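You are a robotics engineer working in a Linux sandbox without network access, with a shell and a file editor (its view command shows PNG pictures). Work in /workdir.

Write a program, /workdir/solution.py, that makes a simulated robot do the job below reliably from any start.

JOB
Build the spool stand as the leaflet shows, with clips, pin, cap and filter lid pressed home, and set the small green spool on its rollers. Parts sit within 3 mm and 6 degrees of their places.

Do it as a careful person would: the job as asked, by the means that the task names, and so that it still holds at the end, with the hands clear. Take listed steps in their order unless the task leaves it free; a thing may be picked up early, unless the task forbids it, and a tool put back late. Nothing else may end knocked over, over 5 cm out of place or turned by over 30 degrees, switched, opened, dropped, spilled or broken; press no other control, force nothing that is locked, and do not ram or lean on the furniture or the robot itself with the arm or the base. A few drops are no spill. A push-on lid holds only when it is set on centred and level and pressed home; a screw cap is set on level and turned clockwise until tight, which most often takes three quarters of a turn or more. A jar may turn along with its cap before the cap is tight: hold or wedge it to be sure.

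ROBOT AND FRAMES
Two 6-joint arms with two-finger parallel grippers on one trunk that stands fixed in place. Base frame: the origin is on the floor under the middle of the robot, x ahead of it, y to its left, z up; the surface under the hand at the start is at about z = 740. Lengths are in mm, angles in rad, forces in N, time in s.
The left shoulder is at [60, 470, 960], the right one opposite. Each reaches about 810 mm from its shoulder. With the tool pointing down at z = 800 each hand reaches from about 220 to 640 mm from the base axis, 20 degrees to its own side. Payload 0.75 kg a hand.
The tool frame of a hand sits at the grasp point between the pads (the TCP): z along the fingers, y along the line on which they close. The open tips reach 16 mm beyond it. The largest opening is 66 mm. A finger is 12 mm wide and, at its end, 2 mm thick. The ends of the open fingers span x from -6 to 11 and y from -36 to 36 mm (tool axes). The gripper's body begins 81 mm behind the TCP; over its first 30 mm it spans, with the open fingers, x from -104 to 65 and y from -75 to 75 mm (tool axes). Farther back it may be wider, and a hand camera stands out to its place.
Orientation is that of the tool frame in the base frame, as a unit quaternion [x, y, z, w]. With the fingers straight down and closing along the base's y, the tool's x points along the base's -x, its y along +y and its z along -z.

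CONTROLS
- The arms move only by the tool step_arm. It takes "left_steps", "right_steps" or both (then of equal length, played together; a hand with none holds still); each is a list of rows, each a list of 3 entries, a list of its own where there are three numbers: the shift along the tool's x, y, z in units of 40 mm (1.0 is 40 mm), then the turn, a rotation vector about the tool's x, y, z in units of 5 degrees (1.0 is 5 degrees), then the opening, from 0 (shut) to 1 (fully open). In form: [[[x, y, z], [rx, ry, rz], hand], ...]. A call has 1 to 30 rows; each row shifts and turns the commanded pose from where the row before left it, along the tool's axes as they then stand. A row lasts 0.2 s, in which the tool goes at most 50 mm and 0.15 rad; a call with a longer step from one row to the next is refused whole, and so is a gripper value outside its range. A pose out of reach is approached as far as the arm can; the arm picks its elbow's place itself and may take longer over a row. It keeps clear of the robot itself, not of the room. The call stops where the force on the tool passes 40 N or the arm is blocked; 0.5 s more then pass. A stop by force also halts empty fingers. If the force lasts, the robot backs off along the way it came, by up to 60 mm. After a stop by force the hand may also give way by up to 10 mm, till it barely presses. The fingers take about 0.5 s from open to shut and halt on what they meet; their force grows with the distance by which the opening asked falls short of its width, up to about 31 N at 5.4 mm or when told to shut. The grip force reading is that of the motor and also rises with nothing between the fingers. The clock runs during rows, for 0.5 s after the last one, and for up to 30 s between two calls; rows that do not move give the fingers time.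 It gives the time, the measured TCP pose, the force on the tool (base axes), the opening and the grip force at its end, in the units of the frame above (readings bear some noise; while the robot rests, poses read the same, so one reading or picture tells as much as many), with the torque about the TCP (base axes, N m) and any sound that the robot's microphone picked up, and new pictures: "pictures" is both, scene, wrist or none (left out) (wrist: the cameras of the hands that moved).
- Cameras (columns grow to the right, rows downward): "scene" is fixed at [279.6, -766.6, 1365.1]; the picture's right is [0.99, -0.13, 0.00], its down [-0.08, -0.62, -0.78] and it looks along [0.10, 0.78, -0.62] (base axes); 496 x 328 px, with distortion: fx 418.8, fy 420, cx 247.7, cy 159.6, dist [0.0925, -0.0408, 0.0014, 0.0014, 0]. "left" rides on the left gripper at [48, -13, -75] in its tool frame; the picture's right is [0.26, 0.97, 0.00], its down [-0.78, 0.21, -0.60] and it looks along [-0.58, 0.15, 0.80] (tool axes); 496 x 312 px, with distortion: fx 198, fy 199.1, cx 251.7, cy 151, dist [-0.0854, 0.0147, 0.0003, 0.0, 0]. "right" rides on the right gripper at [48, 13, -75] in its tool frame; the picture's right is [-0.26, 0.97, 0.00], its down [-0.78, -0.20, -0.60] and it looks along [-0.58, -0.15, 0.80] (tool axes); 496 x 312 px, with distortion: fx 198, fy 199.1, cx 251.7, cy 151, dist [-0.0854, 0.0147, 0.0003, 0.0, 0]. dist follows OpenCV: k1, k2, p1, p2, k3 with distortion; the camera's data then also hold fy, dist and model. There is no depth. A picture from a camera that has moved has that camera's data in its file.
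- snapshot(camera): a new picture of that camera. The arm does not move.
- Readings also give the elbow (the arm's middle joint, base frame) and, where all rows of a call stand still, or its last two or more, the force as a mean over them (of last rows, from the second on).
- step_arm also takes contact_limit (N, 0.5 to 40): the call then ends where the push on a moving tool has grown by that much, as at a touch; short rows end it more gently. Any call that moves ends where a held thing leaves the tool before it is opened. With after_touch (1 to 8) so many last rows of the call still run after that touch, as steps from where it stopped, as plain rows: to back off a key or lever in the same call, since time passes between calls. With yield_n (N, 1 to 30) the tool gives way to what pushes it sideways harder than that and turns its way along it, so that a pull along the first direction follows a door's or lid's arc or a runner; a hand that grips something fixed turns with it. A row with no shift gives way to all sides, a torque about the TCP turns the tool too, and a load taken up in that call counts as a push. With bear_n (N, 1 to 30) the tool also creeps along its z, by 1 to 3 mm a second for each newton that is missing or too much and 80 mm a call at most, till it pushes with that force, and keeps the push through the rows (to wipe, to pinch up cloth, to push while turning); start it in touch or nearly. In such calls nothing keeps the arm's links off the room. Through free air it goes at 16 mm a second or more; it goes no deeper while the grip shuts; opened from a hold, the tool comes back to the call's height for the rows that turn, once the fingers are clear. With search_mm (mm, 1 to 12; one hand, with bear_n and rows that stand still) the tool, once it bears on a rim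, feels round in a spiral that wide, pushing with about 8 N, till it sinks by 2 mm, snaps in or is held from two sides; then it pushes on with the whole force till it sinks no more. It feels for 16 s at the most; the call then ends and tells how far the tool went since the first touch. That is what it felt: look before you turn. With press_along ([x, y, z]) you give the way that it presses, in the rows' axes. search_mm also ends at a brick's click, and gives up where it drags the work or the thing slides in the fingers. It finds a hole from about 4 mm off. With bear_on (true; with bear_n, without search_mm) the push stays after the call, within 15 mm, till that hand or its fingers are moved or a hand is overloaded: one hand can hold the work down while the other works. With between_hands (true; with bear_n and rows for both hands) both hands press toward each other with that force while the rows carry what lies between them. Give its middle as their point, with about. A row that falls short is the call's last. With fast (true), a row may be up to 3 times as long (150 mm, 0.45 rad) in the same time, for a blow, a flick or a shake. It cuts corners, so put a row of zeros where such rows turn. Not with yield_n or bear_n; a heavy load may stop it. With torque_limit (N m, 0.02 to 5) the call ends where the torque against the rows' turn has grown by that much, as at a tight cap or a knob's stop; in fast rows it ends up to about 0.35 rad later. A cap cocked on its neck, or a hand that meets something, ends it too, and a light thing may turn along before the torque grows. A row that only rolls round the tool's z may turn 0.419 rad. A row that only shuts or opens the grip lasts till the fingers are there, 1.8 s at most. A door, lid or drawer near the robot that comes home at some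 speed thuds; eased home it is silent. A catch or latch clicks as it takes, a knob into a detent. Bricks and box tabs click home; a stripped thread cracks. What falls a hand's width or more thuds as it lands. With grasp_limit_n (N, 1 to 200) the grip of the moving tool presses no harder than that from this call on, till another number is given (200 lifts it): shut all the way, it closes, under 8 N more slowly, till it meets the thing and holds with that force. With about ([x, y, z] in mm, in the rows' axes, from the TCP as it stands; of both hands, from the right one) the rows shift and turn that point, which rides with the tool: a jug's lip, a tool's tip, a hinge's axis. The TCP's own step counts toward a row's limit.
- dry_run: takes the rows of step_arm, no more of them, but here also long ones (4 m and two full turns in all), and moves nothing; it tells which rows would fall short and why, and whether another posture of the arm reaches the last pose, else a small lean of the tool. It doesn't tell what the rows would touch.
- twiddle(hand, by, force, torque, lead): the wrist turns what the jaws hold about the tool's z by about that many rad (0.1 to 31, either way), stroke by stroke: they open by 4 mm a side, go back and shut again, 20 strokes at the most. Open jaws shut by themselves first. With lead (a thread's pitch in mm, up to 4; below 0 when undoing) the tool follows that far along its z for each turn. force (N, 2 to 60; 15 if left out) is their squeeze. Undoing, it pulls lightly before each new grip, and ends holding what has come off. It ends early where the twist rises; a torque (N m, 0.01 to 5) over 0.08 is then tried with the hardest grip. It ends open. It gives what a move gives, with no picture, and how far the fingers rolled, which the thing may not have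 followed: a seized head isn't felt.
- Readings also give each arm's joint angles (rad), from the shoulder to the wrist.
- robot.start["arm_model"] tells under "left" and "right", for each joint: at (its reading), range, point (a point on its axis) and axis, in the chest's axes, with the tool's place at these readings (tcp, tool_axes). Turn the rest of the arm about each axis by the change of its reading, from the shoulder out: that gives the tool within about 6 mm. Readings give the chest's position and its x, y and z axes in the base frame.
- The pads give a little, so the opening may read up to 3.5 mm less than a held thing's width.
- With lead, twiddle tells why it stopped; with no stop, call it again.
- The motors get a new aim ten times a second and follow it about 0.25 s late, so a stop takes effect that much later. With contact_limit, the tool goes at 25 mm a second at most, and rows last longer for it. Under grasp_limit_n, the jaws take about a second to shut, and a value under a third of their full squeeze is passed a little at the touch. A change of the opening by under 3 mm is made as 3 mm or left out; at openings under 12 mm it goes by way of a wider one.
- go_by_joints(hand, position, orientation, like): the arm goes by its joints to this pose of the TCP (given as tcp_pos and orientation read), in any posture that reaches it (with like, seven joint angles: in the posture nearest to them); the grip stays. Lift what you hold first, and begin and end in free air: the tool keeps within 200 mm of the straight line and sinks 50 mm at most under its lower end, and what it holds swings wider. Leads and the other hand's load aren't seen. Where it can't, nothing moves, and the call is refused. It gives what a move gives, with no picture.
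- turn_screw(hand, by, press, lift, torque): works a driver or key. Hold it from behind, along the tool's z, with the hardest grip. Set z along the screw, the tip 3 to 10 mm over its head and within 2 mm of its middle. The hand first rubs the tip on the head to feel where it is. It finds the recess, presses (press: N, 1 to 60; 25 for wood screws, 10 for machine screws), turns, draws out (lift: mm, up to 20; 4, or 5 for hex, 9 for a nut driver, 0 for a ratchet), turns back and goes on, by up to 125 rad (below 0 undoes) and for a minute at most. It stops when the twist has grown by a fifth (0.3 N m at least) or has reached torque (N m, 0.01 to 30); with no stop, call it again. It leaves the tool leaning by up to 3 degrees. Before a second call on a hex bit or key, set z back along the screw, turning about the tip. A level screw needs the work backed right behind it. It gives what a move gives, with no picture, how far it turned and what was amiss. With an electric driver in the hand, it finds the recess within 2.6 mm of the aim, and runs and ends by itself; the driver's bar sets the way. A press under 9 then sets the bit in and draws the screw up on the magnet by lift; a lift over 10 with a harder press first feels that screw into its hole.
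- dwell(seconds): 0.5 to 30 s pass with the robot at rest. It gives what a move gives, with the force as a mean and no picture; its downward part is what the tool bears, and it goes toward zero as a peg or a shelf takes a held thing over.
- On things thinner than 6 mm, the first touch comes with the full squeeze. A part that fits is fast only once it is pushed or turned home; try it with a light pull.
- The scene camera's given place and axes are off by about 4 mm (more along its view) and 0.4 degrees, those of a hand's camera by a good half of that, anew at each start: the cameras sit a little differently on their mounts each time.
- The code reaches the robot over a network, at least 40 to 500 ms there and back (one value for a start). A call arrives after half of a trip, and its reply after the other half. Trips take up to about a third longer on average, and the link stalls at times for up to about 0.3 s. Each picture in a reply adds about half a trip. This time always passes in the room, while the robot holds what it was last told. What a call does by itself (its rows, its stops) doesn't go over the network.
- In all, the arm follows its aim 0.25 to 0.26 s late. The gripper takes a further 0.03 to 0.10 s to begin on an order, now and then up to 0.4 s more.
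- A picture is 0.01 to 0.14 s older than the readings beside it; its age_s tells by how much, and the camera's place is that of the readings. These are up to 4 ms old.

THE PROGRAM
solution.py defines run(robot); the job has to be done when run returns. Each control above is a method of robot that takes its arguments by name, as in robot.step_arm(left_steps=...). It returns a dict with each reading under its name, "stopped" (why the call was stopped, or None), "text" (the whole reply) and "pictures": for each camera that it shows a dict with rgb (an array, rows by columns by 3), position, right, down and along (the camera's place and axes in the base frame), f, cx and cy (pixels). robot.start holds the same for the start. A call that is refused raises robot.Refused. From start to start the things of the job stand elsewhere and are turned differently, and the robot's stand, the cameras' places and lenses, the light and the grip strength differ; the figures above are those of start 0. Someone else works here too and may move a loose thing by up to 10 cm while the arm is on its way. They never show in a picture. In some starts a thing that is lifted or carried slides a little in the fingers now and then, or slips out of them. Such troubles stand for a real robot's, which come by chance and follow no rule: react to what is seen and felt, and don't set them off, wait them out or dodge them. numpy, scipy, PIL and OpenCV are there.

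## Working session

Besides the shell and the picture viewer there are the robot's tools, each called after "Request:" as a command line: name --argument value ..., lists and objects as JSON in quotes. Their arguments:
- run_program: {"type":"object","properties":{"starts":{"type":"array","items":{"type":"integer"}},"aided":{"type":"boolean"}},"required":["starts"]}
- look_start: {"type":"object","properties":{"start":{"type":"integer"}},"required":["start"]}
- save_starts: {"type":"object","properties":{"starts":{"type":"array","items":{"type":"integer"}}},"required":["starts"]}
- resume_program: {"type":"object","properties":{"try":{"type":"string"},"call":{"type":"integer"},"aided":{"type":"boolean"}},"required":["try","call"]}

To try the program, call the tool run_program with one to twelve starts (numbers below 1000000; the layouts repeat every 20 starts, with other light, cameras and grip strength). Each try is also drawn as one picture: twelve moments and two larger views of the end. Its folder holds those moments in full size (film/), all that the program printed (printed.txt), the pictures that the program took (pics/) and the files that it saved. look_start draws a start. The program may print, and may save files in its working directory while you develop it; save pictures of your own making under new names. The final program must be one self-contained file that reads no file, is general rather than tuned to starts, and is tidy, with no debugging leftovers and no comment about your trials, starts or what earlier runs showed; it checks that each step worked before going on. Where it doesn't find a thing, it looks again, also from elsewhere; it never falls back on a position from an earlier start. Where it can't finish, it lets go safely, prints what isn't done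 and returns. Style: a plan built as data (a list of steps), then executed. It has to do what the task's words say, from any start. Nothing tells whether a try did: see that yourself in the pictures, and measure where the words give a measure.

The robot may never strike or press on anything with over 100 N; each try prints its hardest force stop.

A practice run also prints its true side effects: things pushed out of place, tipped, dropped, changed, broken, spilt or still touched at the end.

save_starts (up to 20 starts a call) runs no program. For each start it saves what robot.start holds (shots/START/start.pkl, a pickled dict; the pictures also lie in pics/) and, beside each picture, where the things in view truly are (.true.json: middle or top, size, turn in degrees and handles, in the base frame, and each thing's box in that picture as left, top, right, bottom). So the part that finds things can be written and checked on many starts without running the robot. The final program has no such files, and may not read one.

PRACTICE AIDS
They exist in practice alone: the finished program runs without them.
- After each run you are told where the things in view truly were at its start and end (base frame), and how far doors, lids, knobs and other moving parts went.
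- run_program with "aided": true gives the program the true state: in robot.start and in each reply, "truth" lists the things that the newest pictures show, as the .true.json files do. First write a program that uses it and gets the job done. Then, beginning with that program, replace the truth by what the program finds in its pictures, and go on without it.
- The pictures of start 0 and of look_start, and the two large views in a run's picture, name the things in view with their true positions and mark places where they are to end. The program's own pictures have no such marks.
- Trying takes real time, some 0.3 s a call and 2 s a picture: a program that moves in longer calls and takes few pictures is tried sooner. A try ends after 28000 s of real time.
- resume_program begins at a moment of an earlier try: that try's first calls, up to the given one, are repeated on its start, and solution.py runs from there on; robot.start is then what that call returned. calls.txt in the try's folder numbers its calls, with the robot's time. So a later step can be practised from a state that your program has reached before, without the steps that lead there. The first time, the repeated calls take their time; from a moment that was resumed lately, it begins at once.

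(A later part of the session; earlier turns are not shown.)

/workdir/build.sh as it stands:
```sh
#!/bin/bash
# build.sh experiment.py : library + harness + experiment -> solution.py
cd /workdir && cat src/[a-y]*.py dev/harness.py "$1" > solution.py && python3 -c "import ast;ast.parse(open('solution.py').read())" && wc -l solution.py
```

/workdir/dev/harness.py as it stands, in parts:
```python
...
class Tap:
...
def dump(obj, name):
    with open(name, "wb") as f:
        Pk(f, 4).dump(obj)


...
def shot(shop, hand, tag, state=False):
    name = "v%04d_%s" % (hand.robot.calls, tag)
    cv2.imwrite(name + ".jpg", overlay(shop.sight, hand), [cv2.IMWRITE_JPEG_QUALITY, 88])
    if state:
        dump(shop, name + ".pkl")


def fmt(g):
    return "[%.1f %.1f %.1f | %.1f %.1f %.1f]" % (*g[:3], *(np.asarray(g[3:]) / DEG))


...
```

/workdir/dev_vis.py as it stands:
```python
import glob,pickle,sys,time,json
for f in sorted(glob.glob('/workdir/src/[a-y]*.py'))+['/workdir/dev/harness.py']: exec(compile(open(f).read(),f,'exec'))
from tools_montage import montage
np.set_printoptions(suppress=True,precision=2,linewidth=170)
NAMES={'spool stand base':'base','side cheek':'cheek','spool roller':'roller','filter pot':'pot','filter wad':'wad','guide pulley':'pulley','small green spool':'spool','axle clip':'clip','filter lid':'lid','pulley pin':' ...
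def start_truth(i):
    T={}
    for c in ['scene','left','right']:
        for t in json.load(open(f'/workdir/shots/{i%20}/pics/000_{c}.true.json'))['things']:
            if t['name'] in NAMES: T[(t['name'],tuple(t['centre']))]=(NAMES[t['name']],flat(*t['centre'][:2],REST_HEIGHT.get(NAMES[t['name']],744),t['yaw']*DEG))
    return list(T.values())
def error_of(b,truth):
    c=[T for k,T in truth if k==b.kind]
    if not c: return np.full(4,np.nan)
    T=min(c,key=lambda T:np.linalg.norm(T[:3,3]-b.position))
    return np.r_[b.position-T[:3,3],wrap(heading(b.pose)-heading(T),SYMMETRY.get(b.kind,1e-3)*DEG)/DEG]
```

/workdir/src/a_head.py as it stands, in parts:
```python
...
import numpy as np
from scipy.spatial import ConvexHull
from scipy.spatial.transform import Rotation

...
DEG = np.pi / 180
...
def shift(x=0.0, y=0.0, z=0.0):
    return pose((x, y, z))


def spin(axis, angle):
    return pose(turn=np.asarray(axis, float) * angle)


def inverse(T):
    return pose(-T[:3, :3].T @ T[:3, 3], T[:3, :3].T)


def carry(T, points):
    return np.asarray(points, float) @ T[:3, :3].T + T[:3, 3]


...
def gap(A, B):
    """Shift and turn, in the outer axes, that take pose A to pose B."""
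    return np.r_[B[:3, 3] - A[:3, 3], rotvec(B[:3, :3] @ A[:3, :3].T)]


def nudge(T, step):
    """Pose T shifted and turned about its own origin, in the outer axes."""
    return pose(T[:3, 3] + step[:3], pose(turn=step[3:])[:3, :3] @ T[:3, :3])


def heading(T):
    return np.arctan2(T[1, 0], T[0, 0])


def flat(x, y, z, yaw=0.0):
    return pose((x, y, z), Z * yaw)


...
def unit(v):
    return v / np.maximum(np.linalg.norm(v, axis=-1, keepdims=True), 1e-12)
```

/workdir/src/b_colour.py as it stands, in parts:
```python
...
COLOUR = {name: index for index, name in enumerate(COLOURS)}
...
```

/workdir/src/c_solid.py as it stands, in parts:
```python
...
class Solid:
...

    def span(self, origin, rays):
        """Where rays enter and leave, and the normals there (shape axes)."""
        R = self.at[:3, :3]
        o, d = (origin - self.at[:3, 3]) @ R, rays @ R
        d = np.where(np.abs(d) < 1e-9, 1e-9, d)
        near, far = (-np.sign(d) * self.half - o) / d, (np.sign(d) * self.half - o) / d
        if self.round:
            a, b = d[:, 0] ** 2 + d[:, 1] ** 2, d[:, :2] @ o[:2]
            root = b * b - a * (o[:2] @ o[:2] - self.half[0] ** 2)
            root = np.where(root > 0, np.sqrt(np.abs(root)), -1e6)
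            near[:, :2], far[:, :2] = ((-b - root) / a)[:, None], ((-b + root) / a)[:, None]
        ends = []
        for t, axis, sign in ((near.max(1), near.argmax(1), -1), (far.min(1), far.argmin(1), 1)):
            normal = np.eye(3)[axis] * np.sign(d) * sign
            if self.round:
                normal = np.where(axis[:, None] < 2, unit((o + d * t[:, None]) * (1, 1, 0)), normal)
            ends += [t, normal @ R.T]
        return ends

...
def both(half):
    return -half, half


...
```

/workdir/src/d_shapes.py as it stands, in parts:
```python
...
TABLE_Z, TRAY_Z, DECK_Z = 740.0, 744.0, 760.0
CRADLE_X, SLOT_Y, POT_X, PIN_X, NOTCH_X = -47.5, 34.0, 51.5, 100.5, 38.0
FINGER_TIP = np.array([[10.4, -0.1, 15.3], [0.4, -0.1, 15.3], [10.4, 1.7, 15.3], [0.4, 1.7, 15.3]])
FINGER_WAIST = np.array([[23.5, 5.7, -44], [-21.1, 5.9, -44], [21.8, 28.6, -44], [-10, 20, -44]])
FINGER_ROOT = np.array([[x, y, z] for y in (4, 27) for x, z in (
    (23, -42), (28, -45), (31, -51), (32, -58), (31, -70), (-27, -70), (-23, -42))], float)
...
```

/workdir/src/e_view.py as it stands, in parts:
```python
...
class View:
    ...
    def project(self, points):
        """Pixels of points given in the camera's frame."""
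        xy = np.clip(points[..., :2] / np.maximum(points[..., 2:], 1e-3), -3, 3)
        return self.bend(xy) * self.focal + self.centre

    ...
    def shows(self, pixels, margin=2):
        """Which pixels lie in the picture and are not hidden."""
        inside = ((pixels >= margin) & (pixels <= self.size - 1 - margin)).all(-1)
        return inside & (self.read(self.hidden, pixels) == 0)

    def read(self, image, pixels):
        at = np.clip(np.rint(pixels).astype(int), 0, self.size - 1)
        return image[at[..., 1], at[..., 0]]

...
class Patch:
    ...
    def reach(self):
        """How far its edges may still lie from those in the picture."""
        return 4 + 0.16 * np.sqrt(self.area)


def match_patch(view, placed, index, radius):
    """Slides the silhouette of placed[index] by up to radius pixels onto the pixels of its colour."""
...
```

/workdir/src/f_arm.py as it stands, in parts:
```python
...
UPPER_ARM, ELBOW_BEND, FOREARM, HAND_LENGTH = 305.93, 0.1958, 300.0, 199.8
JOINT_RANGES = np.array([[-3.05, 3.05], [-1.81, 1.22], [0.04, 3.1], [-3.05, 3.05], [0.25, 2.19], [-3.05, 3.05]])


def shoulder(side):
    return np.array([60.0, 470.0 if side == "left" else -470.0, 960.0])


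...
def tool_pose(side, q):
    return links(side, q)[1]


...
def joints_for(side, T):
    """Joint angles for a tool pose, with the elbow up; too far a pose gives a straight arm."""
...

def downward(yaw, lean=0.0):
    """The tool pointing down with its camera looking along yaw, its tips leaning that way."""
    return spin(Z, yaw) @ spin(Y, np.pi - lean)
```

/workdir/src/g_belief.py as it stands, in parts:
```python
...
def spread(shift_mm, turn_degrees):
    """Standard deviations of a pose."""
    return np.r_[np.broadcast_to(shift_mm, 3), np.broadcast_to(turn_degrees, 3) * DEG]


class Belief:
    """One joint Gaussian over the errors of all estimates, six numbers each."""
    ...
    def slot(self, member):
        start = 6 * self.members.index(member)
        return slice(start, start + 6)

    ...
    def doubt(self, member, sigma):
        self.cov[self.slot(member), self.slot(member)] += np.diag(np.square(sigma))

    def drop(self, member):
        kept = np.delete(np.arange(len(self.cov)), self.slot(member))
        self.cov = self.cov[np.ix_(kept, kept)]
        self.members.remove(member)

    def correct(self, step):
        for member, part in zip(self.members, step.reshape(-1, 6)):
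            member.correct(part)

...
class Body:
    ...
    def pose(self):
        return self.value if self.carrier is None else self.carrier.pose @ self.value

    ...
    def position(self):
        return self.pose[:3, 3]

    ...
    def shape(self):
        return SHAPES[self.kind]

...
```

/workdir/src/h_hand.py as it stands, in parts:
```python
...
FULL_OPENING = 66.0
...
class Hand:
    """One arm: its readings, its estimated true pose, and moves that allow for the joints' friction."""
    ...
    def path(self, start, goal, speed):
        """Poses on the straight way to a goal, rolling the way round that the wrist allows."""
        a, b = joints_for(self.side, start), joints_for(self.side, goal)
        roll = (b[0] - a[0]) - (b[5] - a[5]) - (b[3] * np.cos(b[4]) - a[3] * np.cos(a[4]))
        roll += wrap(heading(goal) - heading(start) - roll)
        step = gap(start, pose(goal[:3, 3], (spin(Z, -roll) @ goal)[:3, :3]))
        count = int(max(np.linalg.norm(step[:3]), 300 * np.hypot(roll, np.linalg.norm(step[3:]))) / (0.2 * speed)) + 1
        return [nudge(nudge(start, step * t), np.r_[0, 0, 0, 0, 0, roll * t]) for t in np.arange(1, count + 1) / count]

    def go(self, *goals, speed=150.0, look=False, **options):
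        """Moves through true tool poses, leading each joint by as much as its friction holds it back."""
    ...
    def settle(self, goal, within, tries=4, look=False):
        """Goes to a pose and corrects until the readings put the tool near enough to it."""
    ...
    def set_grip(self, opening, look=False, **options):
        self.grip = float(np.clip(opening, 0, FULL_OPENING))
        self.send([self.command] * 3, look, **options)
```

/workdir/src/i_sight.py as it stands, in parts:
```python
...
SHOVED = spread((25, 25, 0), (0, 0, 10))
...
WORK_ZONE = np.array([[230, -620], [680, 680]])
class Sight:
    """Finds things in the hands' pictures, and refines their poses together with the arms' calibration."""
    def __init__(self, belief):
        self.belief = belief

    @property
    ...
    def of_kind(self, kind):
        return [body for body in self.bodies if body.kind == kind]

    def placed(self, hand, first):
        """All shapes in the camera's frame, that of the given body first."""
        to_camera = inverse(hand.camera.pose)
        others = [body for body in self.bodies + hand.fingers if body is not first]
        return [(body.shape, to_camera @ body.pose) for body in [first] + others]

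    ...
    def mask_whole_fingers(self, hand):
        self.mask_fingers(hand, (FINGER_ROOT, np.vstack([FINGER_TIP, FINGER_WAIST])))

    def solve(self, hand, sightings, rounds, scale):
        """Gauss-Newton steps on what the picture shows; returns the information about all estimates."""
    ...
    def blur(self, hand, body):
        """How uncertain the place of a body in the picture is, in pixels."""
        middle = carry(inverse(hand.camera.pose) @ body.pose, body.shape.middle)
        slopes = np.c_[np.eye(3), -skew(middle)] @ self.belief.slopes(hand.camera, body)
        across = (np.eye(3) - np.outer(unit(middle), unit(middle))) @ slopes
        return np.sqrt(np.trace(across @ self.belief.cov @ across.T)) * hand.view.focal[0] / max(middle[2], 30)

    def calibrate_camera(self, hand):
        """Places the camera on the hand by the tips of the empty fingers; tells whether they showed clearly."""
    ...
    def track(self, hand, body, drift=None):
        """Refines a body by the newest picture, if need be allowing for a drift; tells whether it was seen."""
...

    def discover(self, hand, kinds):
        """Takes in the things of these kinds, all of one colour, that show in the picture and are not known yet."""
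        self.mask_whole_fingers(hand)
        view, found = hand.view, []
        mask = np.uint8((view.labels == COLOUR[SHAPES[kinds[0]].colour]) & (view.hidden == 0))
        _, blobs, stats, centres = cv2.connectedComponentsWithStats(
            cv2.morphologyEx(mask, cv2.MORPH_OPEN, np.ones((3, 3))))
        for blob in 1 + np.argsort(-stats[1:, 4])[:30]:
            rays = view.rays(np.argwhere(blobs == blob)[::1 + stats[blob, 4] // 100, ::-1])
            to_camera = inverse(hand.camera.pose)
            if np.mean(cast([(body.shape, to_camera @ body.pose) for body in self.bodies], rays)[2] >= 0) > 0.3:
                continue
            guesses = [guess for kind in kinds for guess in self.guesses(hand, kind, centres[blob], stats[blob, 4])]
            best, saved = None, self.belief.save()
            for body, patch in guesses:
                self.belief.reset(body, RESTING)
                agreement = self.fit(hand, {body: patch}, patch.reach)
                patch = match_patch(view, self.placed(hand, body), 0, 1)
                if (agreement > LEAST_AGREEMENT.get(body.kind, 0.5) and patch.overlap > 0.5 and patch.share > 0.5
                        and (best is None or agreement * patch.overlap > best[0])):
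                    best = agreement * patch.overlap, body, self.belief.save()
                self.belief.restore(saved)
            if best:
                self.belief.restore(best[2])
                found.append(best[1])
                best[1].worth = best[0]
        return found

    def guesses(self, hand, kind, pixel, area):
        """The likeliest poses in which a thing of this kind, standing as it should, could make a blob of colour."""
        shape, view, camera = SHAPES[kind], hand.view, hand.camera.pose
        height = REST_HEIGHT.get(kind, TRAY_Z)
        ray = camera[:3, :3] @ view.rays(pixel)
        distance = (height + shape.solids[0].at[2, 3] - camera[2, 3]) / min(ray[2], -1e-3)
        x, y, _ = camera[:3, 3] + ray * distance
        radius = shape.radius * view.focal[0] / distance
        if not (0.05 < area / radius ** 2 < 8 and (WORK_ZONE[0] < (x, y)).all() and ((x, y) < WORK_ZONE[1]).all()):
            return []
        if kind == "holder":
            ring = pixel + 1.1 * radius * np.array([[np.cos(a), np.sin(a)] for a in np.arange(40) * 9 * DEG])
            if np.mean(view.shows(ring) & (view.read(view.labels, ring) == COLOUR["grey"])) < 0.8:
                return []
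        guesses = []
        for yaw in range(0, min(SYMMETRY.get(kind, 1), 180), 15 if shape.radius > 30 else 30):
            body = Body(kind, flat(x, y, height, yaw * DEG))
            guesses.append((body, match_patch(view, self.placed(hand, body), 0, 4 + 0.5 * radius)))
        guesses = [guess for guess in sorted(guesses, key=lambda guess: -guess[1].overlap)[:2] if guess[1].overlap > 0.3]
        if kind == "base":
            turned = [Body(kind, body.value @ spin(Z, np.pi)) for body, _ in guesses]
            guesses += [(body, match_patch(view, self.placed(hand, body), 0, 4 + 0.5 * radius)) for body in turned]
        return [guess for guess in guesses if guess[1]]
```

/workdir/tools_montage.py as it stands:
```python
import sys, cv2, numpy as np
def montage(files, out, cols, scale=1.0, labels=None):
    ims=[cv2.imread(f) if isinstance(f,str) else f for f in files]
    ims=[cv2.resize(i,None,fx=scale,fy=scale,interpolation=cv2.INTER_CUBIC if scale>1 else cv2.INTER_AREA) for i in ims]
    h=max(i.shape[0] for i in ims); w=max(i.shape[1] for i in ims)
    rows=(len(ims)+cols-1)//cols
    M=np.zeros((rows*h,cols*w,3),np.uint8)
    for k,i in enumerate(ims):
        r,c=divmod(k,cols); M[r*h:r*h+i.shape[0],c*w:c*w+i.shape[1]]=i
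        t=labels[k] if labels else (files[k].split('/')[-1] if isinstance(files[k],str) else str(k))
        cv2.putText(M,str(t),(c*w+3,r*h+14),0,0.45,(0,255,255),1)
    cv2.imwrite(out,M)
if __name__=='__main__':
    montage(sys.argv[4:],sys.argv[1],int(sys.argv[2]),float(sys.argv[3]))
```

View /workdir/tmp/a.png

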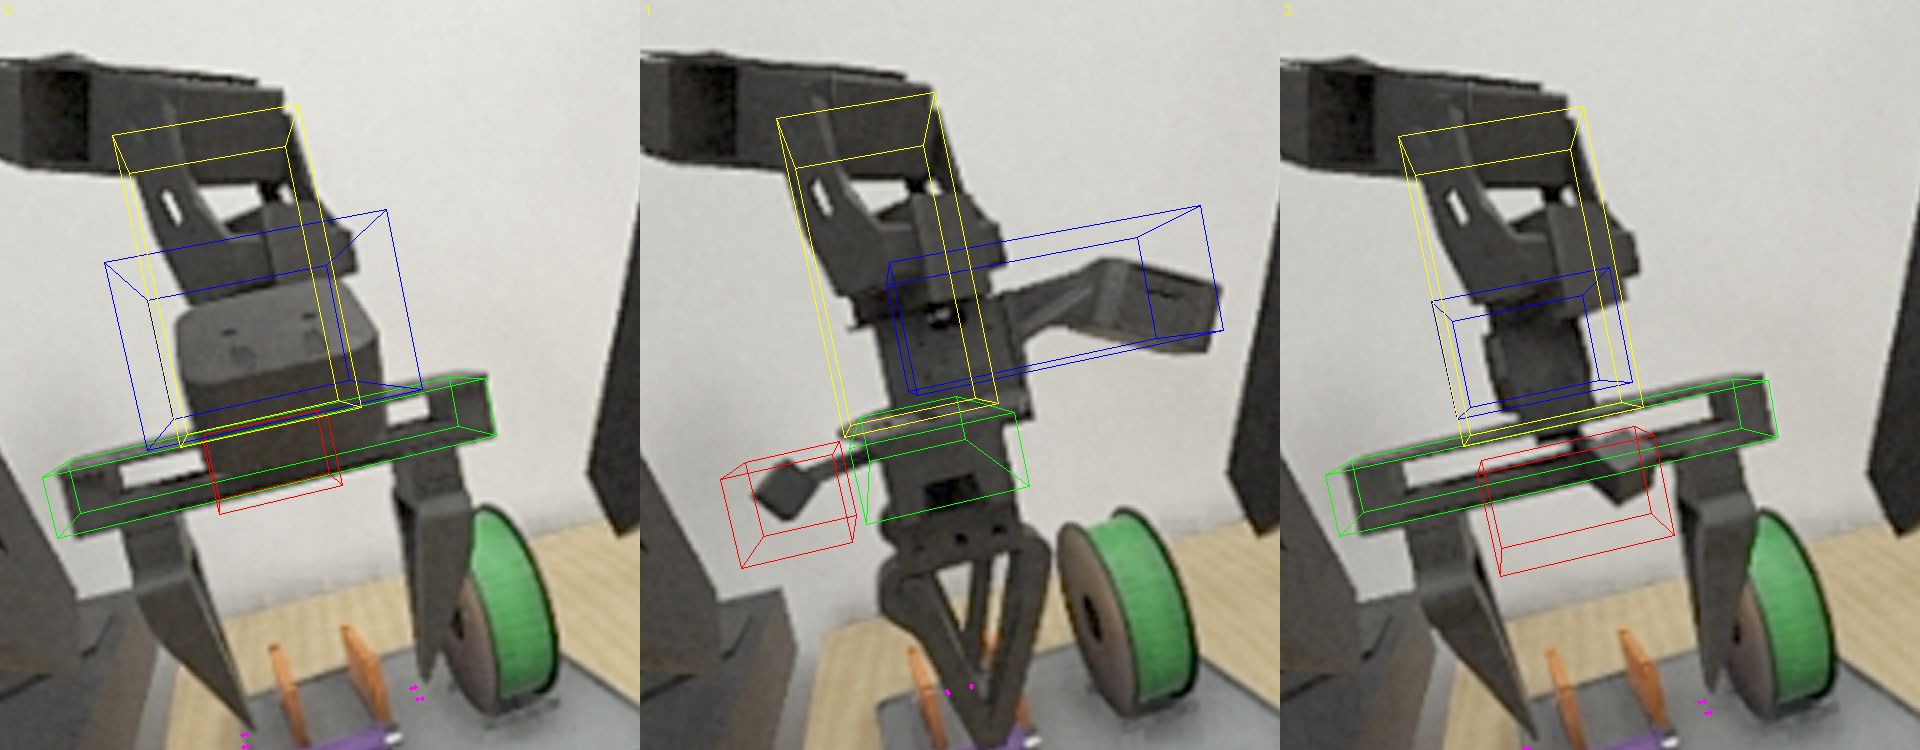

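```bash
cd /workdir && python3 - <<'E'
import re
def sub(f,a,b,n=1):
    s=open(f).read();assert s.count(a)>=1,(f,a);open(f,'w').write(s.replace(a,b,n))
sub('src/h_hand.py','''        """Poses on the straight way to a goal, rolling the way round that the wrist allows."""
''','''        """Poses that take the wrist straight to a goal, rolling the way round that it allows."""
''')
sub('src/h_hand.py','''        step = gap(start, pose(goal[:3, 3], (spin(Z, -roll) @ goal)[:3, :3]))
''','''        start, goal = start @ shift(z=-HAND_LENGTH), goal @ shift(z=-HAND_LENGTH)
        step = gap(start, pose(goal[:3, 3], (spin(Z, -roll) @ goal)[:3, :3]))
''')
sub('src/h_hand.py','''        return [nudge(nudge(start, step * t), np.r_[0, 0, 0, 0, 0, roll * t]) for t in np.arange(1, count + 1) / count]
''','''        return [nudge(nudge(start, step * t), np.r_[0, 0, 0, 0, 0, roll * t]) @ shift(z=HAND_LENGTH)
                for t in np.arange(1, count + 1) / count]
''')
sub('src/c_solid.py','''    def span(self, origin, rays):
        """Where rays enter''','''    def distance(self, points):
        """How far points (shape axes) lie outside; negative within."""
        local = np.abs(carry(inverse(self.at), points))
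        if self.round:
            local = np.c_[np.hypot(local[:, 0], local[:, 1]), 0 * local[:, 0], local[:, 2]]
        beyond = local - self.half
        return np.linalg.norm(np.maximum(beyond, 0), axis=1) + np.minimum(beyond.max(1), 0)

    def span(self, origin, rays):
        """Where rays enter''')
sub('src/g_belief.py','''    def correct(self, step):
        for member, part''','''    def hand_over(self, body, carrier):
        """From now on the body moves with another carrier."""
        twists, T = self.twists(body), body.pose
        body.carrier, body.value = carrier, T if carrier is None else inverse(carrier.pose) @ T
        change = np.eye(len(self.cov))
        change[self.slot(body)] = np.linalg.solve(body.twists()[0][1], twists - self.twists(carrier))
        self.cov = change @ self.cov @ change.T

    def correct(self, step):
        for member, part''')
sub('src/a_head.py','from scipy.spatial import ConvexHull\n','from scipy import ndimage, sparse\nfrom scipy.sparse.csgraph import dijkstra\nfrom scipy.spatial import ConvexHull\n')
sub('src/f_arm.py','''def downward(''','''def within_reach(side, T):
    """Whether the arm takes this pose with something to spare at each joint."""
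    q = joints_for(side, T)
    return bool(((q > JOINT_RANGES[:, 0] + JOINT_SPARE) & (q < JOINT_RANGES[:, 1] - JOINT_SPARE)).all())


def downward(''')
sub('src/f_arm.py','''[0.25, 2.19], [-3.05, 3.05]])
''','''[0.25, 2.19], [-3.05, 3.05]])
JOINT_SPARE = np.array([0.05, 0.04, 0.5, 0.1, 0.08, 0.15])
''')
E
cat > src/j_ground.py <<'E'
# ---------------------------------------------------------------- room on the table

CELL, MAP_CORNER, MAP_SIZE = 4.0, np.array([140.0, -340.0]), (150, 190)
BASE_RIM = np.array([[x, y] for x in np.linspace(-114, 114, 13) for y in both(50)]
                    + [[x, y] for x in both(122.5) for y in np.linspace(-42, 42, 5)])


def spots(places, points):
    """Where points of the base come to lie for each of its places (x, y, yaw)."""
    turned = np.exp(1j * places[..., 2:]) * (points[:, 0] + 1j * points[:, 1])
    return places[..., None, :2] + np.stack([turned.real, turned.imag], -1)


class Ground:
    """A map of the bare table, over which the base can slide."""

    def __init__(self):
        self.shots, self.room = [], None

    def add(self, hand, base):
        self.shots.append((hand, hand.joints, hand.view, hand.view.hidden.copy(), base and base.pose))

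    def draw(self):
        """Works out, for each cell, how far it is to anything that is not bare table."""
        cells = np.c_[np.indices(MAP_SIZE).reshape(2, -1).T * CELL + MAP_CORNER, np.full(np.prod(MAP_SIZE), TABLE_Z)]
        bare = np.zeros(len(cells), bool)
        for hand, joints, view, hidden, base in self.shots:
            seen = carry(inverse(tool_pose(hand.side, joints + hand.offsets.value) @ hand.camera.value), cells)
            pixels = view.project(seen)
            near = (seen[:, 2] > 20) & (np.linalg.norm(seen, axis=1) < 480)
            bare |= near & view.shows(pixels) & (view.read(view.labels * (1 - hidden), pixels) == COLOUR["wood"])
            if base is not None:
                bare |= (np.abs(carry(inverse(base), cells)[:, :2]) < (126, 54)).all(1)
        self.room = CELL * (ndimage.distance_transform_edt(ndimage.binary_closing(bare.reshape(MAP_SIZE), iterations=2))
                            - 0.5)

    def room_at(self, points):
        return ndimage.map_coordinates(self.room, np.moveaxis((points - MAP_CORNER) / CELL, -1, 0), order=1)

    def route(self, start, drawback):
        """Places (x, y, yaw) along which the base slides to where the drawback is least."""
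        strides, counts = np.array([8, 8, 5 * DEG]), np.array([26, 26, 56])
        places = start + strides * (np.moveaxis(np.indices(2 * counts + 1), 0, -1) - counts)
        middle = self.room_at(places[..., :2]) > 40
        room = np.full(middle.shape, -1.0)
        room[middle] = self.room_at(spots(places[middle], BASE_RIM)).min(-1)
        away = np.abs((places - start) / strides).max(-1)
        open_ = room > np.where(away < 4, min(room[tuple(counts)] - 1, 4), 4)
        toll = 1 + np.clip(16 - room, 0, None) ** 2 / 20 + np.clip(places[..., 0] - 380, 0, None) / 60
        index = np.arange(room.size).reshape(room.shape)
        ends = np.hstack([np.stack([np.delete(index, k, axis).ravel() for k in (0, -1)]) for axis in range(3)])
        ends = ends[:, open_.ravel()[ends].all(0)]
        cost, before = dijkstra(sparse.csr_matrix((toll.ravel()[ends].mean(0), ends), (room.size,) * 2), False,
                                index[tuple(counts)], return_predecessors=True)
        places, reached = places.reshape(-1, 3), np.flatnonzero(np.isfinite(cost))
        tight = np.clip(12 - room.ravel()[reached], 0, None)
        nodes = [reached[(drawback(places[reached]) + 0.6 * tight + 0.02 * cost[reached]).argmin()]]
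        while before[nodes[-1]] >= 0:
            nodes.append(before[nodes[-1]])
        return ndimage.uniform_filter1d(np.pad(places[nodes[::-1]], ((1, 1), (0, 0)), "edge"), 3, 0, mode="nearest")


E
cat > src/k_shop.py <<'E'
# ---------------------------------------------------------------- the workshop

FAMILIES = (("cheek",), ("roller",), ("spool",), ("clip",), ("pot", "lid"), ("wad", "cap"), ("pulley",), ("holder",))
CRUISE_Z = 950.0
TIPS = np.array([5.4, 0.0, 15.3])
COMFORT_REACH = 585.0


def lattice(*extents):
    return np.stack(np.meshgrid(*[np.linspace(a, b, 2 + int((b - a) / 14)) for a, b in extents]), -1).reshape(-1, 3)


GRIPPER_BODY = np.vstack([lattice((-17, 17), (-75, 75), (-100, -81)), lattice((20, 65), (-24, 24), (-90, -68)),
                          lattice((-104, 25), (-28, 28), (-140, -103))])
FINGER_SKIN = np.vstack([FINGER_TIP + t * (FINGER_WAIST - FINGER_TIP) for t in np.linspace(0, 1, 9)] + [FINGER_ROOT])


def hand_points(opening):
    return np.vstack([GRIPPER_BODY] + [(FINGER_SKIN + (0, opening / 2, 0)) * (1, side, 1) for side in (1, -1)])


def hold(point, yaw, lean=0.0):
    """The tool's pose with the middle of its finger tips at a point."""
    return shift(*point) @ downward(yaw, lean) @ shift(*-TIPS)


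def raised(T, height):
    return shift(z=height) @ T


def bearing(side, point):
    away = point - shoulder(side)
    return np.arctan2(away[1], away[0])


def viewpoint(hand, target, height, swing):
    """A tool pose whose camera looks at a point from this height, swung aside from the shoulder's line of sight."""
    for lean in np.arange(-10, 41, 5) * DEG:
        camera = downward(bearing(hand.side, target) + swing, lean) @ hand.camera.value
        camera[:3, 3] = target + camera[:3, 2] * height / camera[2, 2]
        if within_reach(hand.side, camera @ inverse(hand.camera.value)):
            return camera @ inverse(hand.camera.value)
    return None


def lean_needed(side, places, point, yaws):
    """The least lean (degrees) that brings a point of the base within reach, leaning along one of these yaws."""
    away = spots(places, np.array([point]))[:, 0] - shoulder(side)[:2]
    far = np.linalg.norm(away, axis=1)
    along = far if yaws is None else np.max(
        [away[:, 0] * np.cos(places[:, 2] + yaw) + away[:, 1] * np.sin(places[:, 2] + yaw) for yaw in yaws], 0)
    room = COMFORT_REACH ** 2 - far ** 2 + along ** 2
    needed = np.where(room > 0, along - np.sqrt(np.abs(room)), HAND_LENGTH)
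    return np.arcsin(np.clip(needed / HAND_LENGTH, 0, 1)) / DEG


def awkwardness(places):
    along, square = (0, np.pi), np.arange(4) * np.pi / 2
    leans = np.array([lean_needed("left", places, (CRADLE_X, y), along) for y in both(SLOT_Y)]
                     + [lean_needed("left", places, (CRADLE_X + x, 0), None) for x in both(NOTCH_X)]
                     + [lean_needed("right", places, (CRADLE_X + x, y), square) for x in both(NOTCH_X) for y in both(SLOT_Y)]
                     + [lean_needed("right", places, (x, 0), None) for x in (POT_X, PIN_X)])
    return leans.max(0) + 0.4 * leans.mean(0)


BASE_HOLDS = [((POT_X, 32.3 * side, -11), yaw, 50.0) for side in (1, -1) for yaw in (0, np.pi)] + [
    ((94.2, 0, -11), yaw, 66.0) for yaw in both(np.pi / 2)]


class Shop:
    def __init__(self, robot):
        self.belief, self.ground = Belief(), Ground()
        self.sight = Sight(self.belief)
        self.hands = {side: Hand(robot, side, self.belief) for side in ("left", "right")}
        self.base, self.working = None, None
        for hand in self.hands.values():
            self.sight.calibrate_camera(hand)

    def use(self, side):
        """The hand of this side, once the other one is out of its way."""
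        if self.working != side:
            self.park(self.hands["left" if side == "right" else "right"])
            self.working = side
        return self.hands[side]

    def park(self, hand):
        self.travel(hand, shift(330, 0.8 * shoulder(hand.side)[1], 1000) @ downward(0))

    def upright_above(self, hand, T, height):
        """The pose at this height above another, drawn in toward the shoulder if it would be out of reach."""
        T = raised(T, max(0.0, height - T[2, 3]))
        wrist = T[:3, 3] - HAND_LENGTH * T[:3, 2] - shoulder(hand.side)
        level = np.sqrt(max(594.0 ** 2 - wrist[2] ** 2, 0.0))
        return shift(*(wrist[:2] * min(0.0, level / np.linalg.norm(wrist[:2]) - 1))) @ T

    def travel(self, hand, goal, height=CRUISE_Z, look=False):
        """Goes up, across and down to a pose."""
        hand.go(self.upright_above(hand, hand.pose, height), self.upright_above(hand, goal, height), goal,
                speed=200.0, look=look)

    def clearance(self, T, opening, ignored=()):
        """How near the hand comes to any known thing in this pose."""
        points = carry(T, hand_points(opening))
        near = [body for body in self.sight.bodies if body not in ignored
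                and np.linalg.norm(body.position - T[:3, 3]) < 170 + body.shape.radius]
        return min([solid.distance(carry(inverse(body.pose), points)).min()
                    for body in near for solid in body.shape.solids if not solid.cut] + [50.0])

    def look_around(self, hand, target, height, swing):
        """Looks at a point of the table, and takes in all that shows."""
        T = viewpoint(hand, np.array([*target, TRAY_Z]), height, swing * DEG)
        if T is None:
            return
        self.travel(hand, T, min(T[2, 3], CRUISE_Z), look=True)
        for body in self.sight.bodies:
            if np.linalg.norm(body.position - hand.position) < 380:
                self.sight.track(hand, body, SHOVED)
        self.base = self.base or next(iter(self.sight.discover(hand, ("base",))), None)
        for kinds in FAMILIES:
            self.sight.discover(hand, kinds)
        self.sight.mask_whole_fingers(hand)
        self.ground.add(hand, self.base)

    def home_in(self, hand, bodies, goal, within, looks=4):
        """Corrects the hand by its pictures of these bodies until it is near enough to a goal that depends on them."""
        for _ in range(looks):
            if not all([self.sight.track(hand, body, SHOVED) for body in bodies]):
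                return False
            shot(self, hand, 'home')
            print('  home', fmt(gap(hand.pose, goal())))
            if (np.abs(gap(hand.pose, goal())[:3]) < within).all():
                break
            hand.settle(goal(), within, look=True)
        return True

    def place_of_base(self):
        return np.r_[self.base.position[:2], heading(self.base.pose)]

    def best_base_hold(self, route):
        """The hand and hold that take the base farthest along its route."""
        options = []
        for side in self.hands:
            for point, yaw, opening in BASE_HOLDS:
                outer = np.array([point[:2]]) + unit(np.array([point[0] - POT_X, point[1]])) * (opening / 2 + 4)
                room = self.ground.room_at(spots(route, outer))[:, 0]
                for lean in np.arange(-20, 31, 10) * DEG:
                    grip, count = hold(point, yaw, lean), 0
                    tools = [flat(x, y, DECK_Z, turn) @ grip for x, y, turn in route]
                    if not within_reach(side, raised(tools[0], 50)) or room[0] < 3:
                        continue
                    while (count < len(route) and within_reach(side, tools[count]) and room[count] > 1 and
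                           abs(joints_for(side, tools[count])[5] - joints_for(side, tools[max(count - 1, 0)])[5]) < 1):
                        count += 1
                    options.append((count - 0.1 * abs(lean) / DEG, count, side, grip, opening))
        return max(options, key=lambda option: option[0])[1:]

    def slide_base(self):
        for _ in range(6):
            self.ground.draw()
            route = self.ground.route(self.place_of_base(), awkwardness)
            now, then = awkwardness(route[[0, -1]])
            print('route', len(route), route[0] * (1, 1, 1 / DEG), route[-1] * (1, 1, 1 / DEG), now, then)
            if now < then + 4:
                return
            count, side, grip, opening = self.best_base_hold(route)
            print('hold', count, side, grip[:3, 3], grip[:3, 2])
            hand = self.use(side)
            hand.grip = opening
            self.travel(hand, raised(self.base.pose @ grip, 50), look=True)
            if not self.home_in(hand, [self.base], lambda: raised(self.base.pose @ grip, 22), (1.5, 1.5, 4)):
                print('lost base')
                return
            print('down', hand.go(self.base.pose @ grip, speed=60, contact_limit=14), fmt(gap(hand.pose, self.base.pose @ grip)))
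            hand.set_grip(0)
            print('opening', hand.opening, hand.squeeze)
            self.belief.doubt(self.base, spread((1.5, 1.5, 0), (0, 0, 1)))
            grip = inverse(self.base.pose) @ hand.pose
            tools = [flat(x, y, DECK_Z, turn) @ grip for x, y, turn in route[:count]]
            print('slide', hand.go(*tools, speed=60), fmt(gap(hand.pose, tools[-1])), hand.force, hand.opening)
            T = hand.pose @ inverse(grip)
            self.base.value = flat(T[0, 3], T[1, 3], DECK_Z, heading(T))
            self.belief.doubt(self.base, spread((6, 6, 0), (0, 0, 4)))
            hand.go(hand.pose)
            hand.set_grip(opening)
            hand.go(raised(hand.pose, 60), look=True)
            print('seen', self.sight.track(hand, self.base, SHOVED), fmt(gap(flat(*route[count - 1, :2], DECK_Z, route[count - 1, 2]), self.base.pose)))
            shot(self, hand, 'slid', True)
            self.sight.mask_whole_fingers(hand)
            self.ground.add(hand, self.base)


E
cat > dev/e2.py <<'E'


def run(robot):
    robot = Tap(robot)
    shop = Shop(robot)
    S = shop.sight
    for side, sgn in (('left', 1), ('right', -1)):
        h = shop.use(side)
        views = [((420, 50), 300, 0), ((420, 50), 220, 40 * sgn), ((400, 50), 200, -35 * sgn),
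                 ((430, 300 * sgn), 260, 0), ((460, 300 * sgn), 250, 40), ((430, 300 * sgn), 240, -40)]
        for v in views:
            shop.look_around(h, *v)
        print('offsets', h.offsets.value / DEG)
    print(' '.join('%s%s' % (b.kind, b.position[:2]) for b in S.bodies))
    dump(shop, 'ck%03d.pkl' % robot.calls)
    shop.ground.draw()
    cv2.imwrite('map.png', np.uint8(np.clip(shop.ground.room * 4 + 60 * (shop.ground.room > 0), 0, 255))[::-1, ::-1])
    shop.slide_base()
    dump(shop, 'ck%03d.pkl' % robot.calls)
E
./build.sh dev/e2.py
```

```text
1373 solution.py
```

Request:
run_program --starts '[2]' --aided true

```text
start 2: the program ran to its end; ended at 117 s after 38 calls; force stops 0; side effects: none; picture: runs/013_start2/film.png
truly, at the start (base frame, mm): spool stand base middle [427.0, 53.0, 750.0], turned 108.0 degrees; side cheek middle [290.0, 416.0, 770.0], turned -85.0 degrees; spool roller middle [317.0, 329.0, 758.0], turned -85.0 degrees; side cheek middle [350.0, 421.0, 770.0], turned -85.0 degrees; spool roller middle [322.0, 274.0, 758.0], turned -85.0 degrees; filter pot middle [350.0, -186.0, 761.0], turned -94.0 degrees; filter wad middle [345.0, -256.0, 759.0], turned -94.0 degrees; guide pulley middle [420.0, -261.0, 751.0], turned -94.0 degrees; small green spool middle [439.0, 375.0, 814.0], turned -85.0 degrees; axle clip middle [275.0, -177.0, 756.0], turned -94.0 degrees; axle clip middle [272.0, -231.0, 756.0], turned -94.0 degrees; axle clip middle [268.0, -286.0, 756.0], turned -94.0 degrees; axle clip middle [265.0, -341.0, 756.0], turned -94.0 degrees; filter lid middle [341.0, -331.0, 752.0], turned -94.0 degrees; pulley pin middle [425.0, -191.0, 764.0], turned -94.0 degrees; pin cap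 middle [415.0, -336.0, 751.0], turned -94.0 degrees
truly, at the end (base frame, mm): spool stand base middle [370.0, -14.0, 750.0], turned -26.0 degrees; side cheek middle [290.0, 416.0, 770.0], turned -85.0 degrees; spool roller middle [317.0, 329.0, 758.0], turned -85.0 degrees; side cheek middle [350.0, 421.0, 770.0], turned -85.0 degrees; spool roller middle [322.0, 274.0, 758.0], turned -85.0 degrees; filter pot middle [350.0, -186.0, 761.0], turned -94.0 degrees; filter wad middle [345.0, -256.0, 759.0], turned -94.0 degrees; guide pulley middle [420.0, -261.0, 751.0], turned -94.0 degrees; small green spool middle [439.0, 375.0, 814.0], turned -85.0 degrees; axle clip middle [275.0, -177.0, 756.0], turned -94.0 degrees; axle clip middle [272.0, -231.0, 756.0], turned -94.0 degrees; axle clip middle [268.0, -286.0, 756.0], turned -94.0 degrees; axle clip middle [265.0, -341.0, 756.0], turned -94.0 degrees; filter lid middle [341.0, -331.0, 752.0], turned -94.0 degrees; pulley pin middle [425.0, -191.0, 764.0], turned -94.0 degrees; pin cap middle [415.0, -336.0, 751.0], turned -94.0 degrees
offsets [-0.1 -0.2 -0.  -4.1 -3.  -1.8]
offsets [-2.1 -0.6  0.6  4.  -1.3 -1.6]
base[436.4  51.2] roller[331.6 271.7] spool[449.  373.3] cheek[360.  419.2] roller[331.3 273.4] pot[ 355.4 -187.8] wad[ 348.9 -258.4] cheek[299.9 414.3] pulley[ 424.4 -264.3] holder[ 430.9 -194.4] clip[ 280.  -177.1] holder[ 276.5 -180.8] cheek[ 381.7 -640.6] clip[ 266.6 -342. ] clip[ 275.6 -232. ] clip[ 271.1 -286.8] lid[ 343.  -333.2] cap[ 417.8 -339.1] holder[ 271.2 -289.3] holder[ 268.1 -327.4] holder[ 417.5 -330.7]
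route 45 [436.4  51.2 108.3] [380.4 -20.8 -21.7] 43.366860902203086 0.0
hold 45 left [54.2 32.3  5. ] [ 0.2  0.  -1. ]
  home [4.5 -0.1 -25.0 | -1.4 -0.0 -0.2]
  home [0.7 -1.3 1.3 | -0.1 -0.4 0.2]
down True [1.0 -1.2 -0.2 | -0.1 -0.4 0.4]
opening 34.2 33.2
slide True [-11.5 -11.2 0.6 | -1.0 0.0 -0.3] [-13.5  25.2   4.5] 34.9
seen True [8.9 14.3 0.0 | -0.0 0.0 -3.6]
route 6 [389.3  -6.4 -25.3] [381.3 -22.4 -25.3] 4.931186050365998 0.0
hold 6 right [ 56.9 -32.3   4.3] [ 0.  0. -1.]
  home [-1.1 1.2 -23.1 | 0.8 0.1 -0.5]
  home [-0.1 0.6 0.3 | 0.2 0.0 -0.3]
down True [0.8 1.9 1.9 | 0.6 -0.4 0.1]
opening 34.2 33.1
slide True [0.5 -6.4 -0.1 | -0.7 0.5 0.2] [11.7 17.2 -6.1] 34.2
seen True [-0.5 6.4 0.0 | 0.0 0.0 -0.6]
route 4 [380.8 -16.  -25.9] [372.8 -16.  -25.9] 0.920849830808977 0.0
```

```bash
cd /workdir && python3 - <<'E'
exec(open('dev_vis.py').read())
d='runs/013_start2/'
print(sorted(os.listdir(d)))
m=cv2.resize(cv2.imread(d+'map.png'),None,fx=4,fy=4,interpolation=cv2.INTER_NEAREST)
montage([m]+sorted(glob.glob(d+'v*.jpg'))[:3],'tmp/a.png',2,0.8)
E
```

```text
['calls.txt', 'ck014.pkl', 'ck038.pkl', 'film', 'film.png', 'map.png', 'pics', 'printed.txt', 'solution.py', 'v0016_home.jpg', 'v0019_home.jpg', 'v0028_slid.jpg', 'v0028_slid.pkl', 'v0030_home.jpg', 'v0032_home.jpg', 'v0038_slid.jpg', 'v0038_slid.pkl']
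```

View /workdir/tmp/a.png

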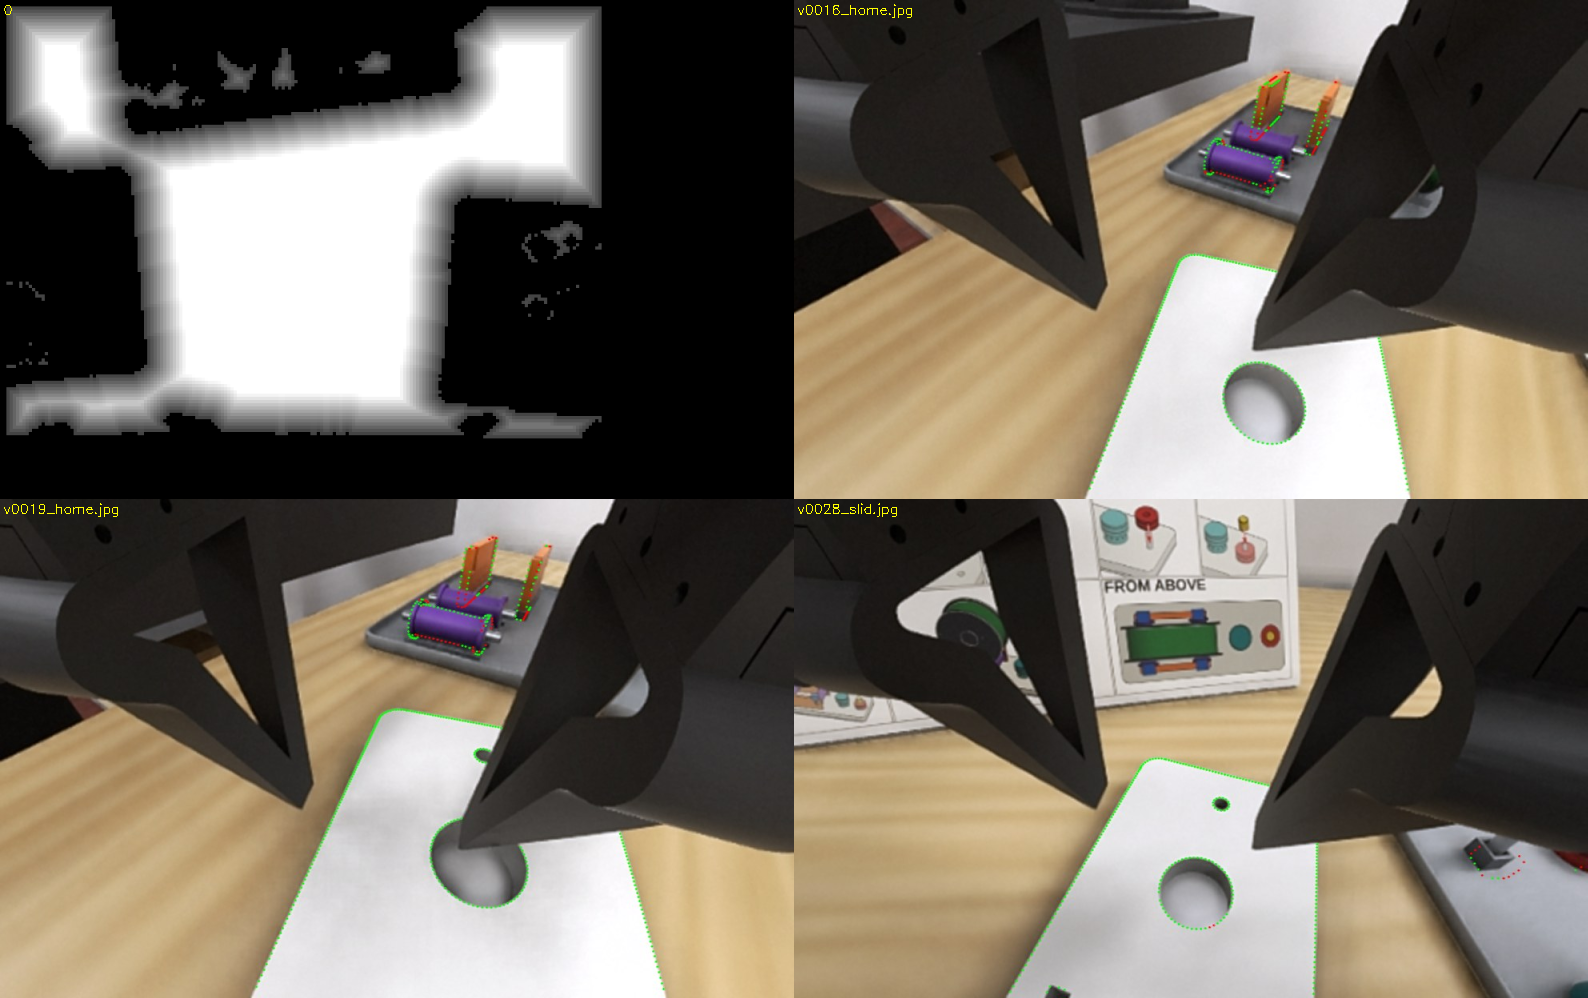

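```bash
cd /workdir && cat > tmp/ed.py <<'E'
def sub(f,a,b,n=1):
    s=open(f).read();assert s.count(a)>=1,(f,a);open(f,'w').write(s.replace(a,b,n))
def between(f,a,b,new):
    s=open(f).read();i=s.index(a);j=s.index(b,i+1) if b else len(s);open(f,'w').write(s[:i]+new+s[j:])
E
python3 - <<'E'
exec(open('/workdir/tmp/ed.py').read())
sub('src/i_sight.py','''        self.belief = belief
''','''        self.belief, self.vacated = belief, []
''')
sub('src/i_sight.py','''    def discover(self, hand, kinds):''','''    def missing(self, hand, body):
        """Whether the picture plainly shows that a body is not where it is believed to be."""
        self.mask_whole_fingers(hand)
        patch = match_patch(hand.view, self.placed(hand, body), 0, min(3 * self.blur(hand, body) + 4, 30))
        return patch.area > 60 and patch.share > 0.6 and patch.overlap < 0.25

    def crowded(self, body):
        """Whether a body stands where another one is, or a holder where a part was taken from."""
        others = [other.position for other in self.bodies if other is not body]
        if body.kind == "holder":
            others += self.vacated
        return any(np.linalg.norm((other - body.position)[:2]) < (28 if body.kind == "holder" else 14) for other in others)

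    def discover(self, hand, kinds):''')
sub('src/i_sight.py','''patch.overlap > 0.5 and patch.share > 0.5
                        and (best''','''patch.overlap > 0.5 and patch.share > 0.5
                        and not self.crowded(body) and (best''')
sub('src/i_sight.py','''        if not (0.05 < area / radius ** 2 < 8 and (WORK_ZONE[0] < (x, y)).all() and ((x, y) < WORK_ZONE[1]).all()):
            return []
''','''        in_zone = (WORK_ZONE[0] < (x, y)).all() and ((x, y) < WORK_ZONE[1]).all()
        if not (in_zone and 0.05 < area / radius ** 2 < 8 and distance < (600 if kind == "base" else 380)):
            return []
''')
sub('src/i_sight.py','''            if np.mean(view.shows(ring) & (view.read(view.labels, ring) == COLOUR["grey"])) < 0.8:
                return []
''','''            disc = view.read(view.labels, pixel + np.linspace(0, 1.1, 12)[:, None, None] * (ring - pixel))
            if (np.mean(view.shows(ring) & (view.read(view.labels, ring) == COLOUR["grey"])) < 0.8
                    or np.mean(disc > COLOUR["steel"]) > 0.02):
                return []
''')
sub('src/k_shop.py','''            if np.linalg.norm(body.position - hand.position) < 380:
                self.sight.track(hand, body, SHOVED)
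''','''            if body is self.base:
                self.sight.track(hand, body, SHOVED)
            elif body.carrier is None and np.linalg.norm(body.position - hand.position) < 330:
                if not self.sight.track(hand, body) and self.sight.missing(hand, body):
                    self.belief.drop(body)
''')
sub('src/k_shop.py','''    def place_of_base(self):''','''    def hindrance(self, hand, T, opening, ignored):
        """A price for working in this pose, rising as the hand nears things or the ends of its reach."""
        if not (within_reach(hand.side, T) and within_reach(hand.side, raised(T, 30))):
            return np.inf
        q, room = joints_for(hand.side, T), self.clearance(T, opening, ignored)
        back = carry(T, GRIPPER_BODY) @ (1, 0, -0.3) + 0.3 * TABLE_Z
        return (max(0, 12 - room) ** 2 / 2 + 20 * max(0, 0.75 - q[2]) + 1.5 * abs(q[5]) + max(0, back.max() - 590) / 5)

    def best_way(self, hand, bodies, part, seats):
        """Which body to take, by which hold, and to which of the equivalent seats."""
        prices, options = {}, []
        for body in bodies:
            for grip, price in part.holds():
                price += self.hindrance(hand, body.pose @ grip, part.opening, [body])
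                for seat in seats if np.isfinite(price) else []:
                    T = self.base.pose @ seat @ grip
                    key = tuple(np.round(T.ravel(), 2))
                    if key not in prices:
                        prices[key] = self.hindrance(hand, T, part.width + 8, [body])
                    options.append((price + prices[key], body, grip, seat))
        return min(options, key=lambda option: option[0])

    def pick(self, hand, body, part, grip):
        hand.grip = part.opening
        self.travel(hand, self.upright_above(hand, body.pose @ grip, (body.pose @ grip)[2, 3] + 50), look=True)
        print('  seen', self.sight.track(hand, body, NUDGED), '%.2f' % self.sight.worth)
        shot(self, hand, 'hover')
        hand.go(raised(body.pose @ grip, 25), body.pose @ grip, speed=80, look=True)
        print('  seen', self.sight.track(hand, body, NUDGED), '%.2f' % self.sight.worth, fmt(gap(hand.pose, body.pose @ grip)))
        shot(self, hand, 'around', True)
        if np.abs(gap(hand.pose, body.pose @ grip)[:3]).max() > 1.0:
            hand.settle(body.pose @ grip, 1.0)
        print('  settled', fmt(gap(hand.pose, body.pose @ grip)))
        hand.set_grip(0, look=True)
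        self.belief.doubt(body, spread((1.0, 1.0, 0.2), (0.7, 0.7, 1.5)))
        print('  shut', hand.opening, self.sight.track(hand, body, NUDGED), '%.2f' % self.sight.worth, fmt(gap(hand.pose, body.pose @ grip)))
        shot(self, hand, 'shut', True)
        self.sight.vacated.append(body.position)
        self.belief.hand_over(body, hand)
        self.belief.doubt(body, spread((0.3, 0.3, 0.3), (1.0, 1.0, 1.0)))
        hand.go(raised(hand.pose, 30), speed=80)

    def place_of_base(self):''')
sub('src/k_shop.py','''class Shop:''','''NUDGED = spread((4, 4, 0), (0, 0, 4))


@dataclass
class Part:
    """How a kind of part is held: its width there, how deep the finger tips go, and the tool's possible yaws."""
    kind: str
    side: str
    width: float
    tips: float
    yaws: int = 360
    shifts: tuple = (0,)

    @property
    def opening(self):
        return min(self.width + 20, FULL_OPENING)

    def holds(self):
        """Poses of the tool in the part's frame, each with a price."""
        for yaw in range(0, 360, self.yaws):
            for lean in range(-10, 36, 5):
                for x in self.shifts:
                    yield hold((x, 0, self.tips), yaw * DEG, lean * DEG), 0.5 * abs(lean) + 0.3 * abs(x)


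class Shop:''')
E
cat > dev/e2.py <<'E'


def run(robot):
    robot = Tap(robot)
    shop = Shop(robot)
    S = shop.sight
    for side, sgn in (('right', -1), ('left', 1)):
        h = shop.use(side)
        views = [((420, 50), 300, 0), ((420, 50), 220, 40 * sgn), ((400, 50), 200, -35 * sgn),
                 ((430, 300 * sgn), 260, 0), ((460, 300 * sgn), 250, 40), ((430, 300 * sgn), 240, -40)]
        for v in views:
            shop.look_around(h, *v)
        print('offsets', h.offsets.value / DEG)
    print(' '.join('%s%s' % (b.kind, b.position[:2]) for b in S.bodies))
    dump(shop, 'ck%03d.pkl' % robot.calls)
    shop.slide_base()
    dump(shop, 'ck%03d.pkl' % robot.calls)
    part = Part('cheek', 'left', 7.6, 33, 180, (0, -15, 15))
    h = shop.use('left')
    price, body, grip, seat = shop.best_way(h, S.of_kind('cheek'), part, [flat(CRADLE_X, -SLOT_Y, -14, a) for a in (0, np.pi)])
    print(price, body.position, grip[:3, 3], grip[:3, 2])
    shop.pick(h, body, part, grip)
    goal = lambda z: shop.base.pose @ raised(seat, 14 + z) @ inverse(body.value)
    shop.travel(h, goal(40), look=True)
    for z in (4, 4, 4):
        print('track', S.track(h, shop.base), S.track(h, body), S.worth, fmt(gap(inverse(shop.base.pose) @ body.pose, raised(seat, 14))))
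        shot(shop, h, 'over', True)
        h.settle(goal(z), 0.5, look=True)
    print('track', S.track(h, shop.base), S.track(h, body), S.worth, fmt(gap(inverse(shop.base.pose) @ body.pose, raised(seat, 14))))
    shop.seat, shop.held = seat, body
    dump(shop, 'ck%03d.pkl' % robot.calls)
    print(h.go(goal(-25), speed=20, contact_limit=10, look=True), h.force, fmt(gap(inverse(shop.base.pose) @ body.pose, raised(seat, 14))))
    print(h.reply['text'][-400:])
    print('track', S.track(h, shop.base), S.track(h, body), S.worth, fmt(gap(inverse(shop.base.pose) @ body.pose, raised(seat, 14))))
    shot(shop, h, 'down', True)
E
./build.sh dev/e2.py
```

```text
1475 solution.py
```

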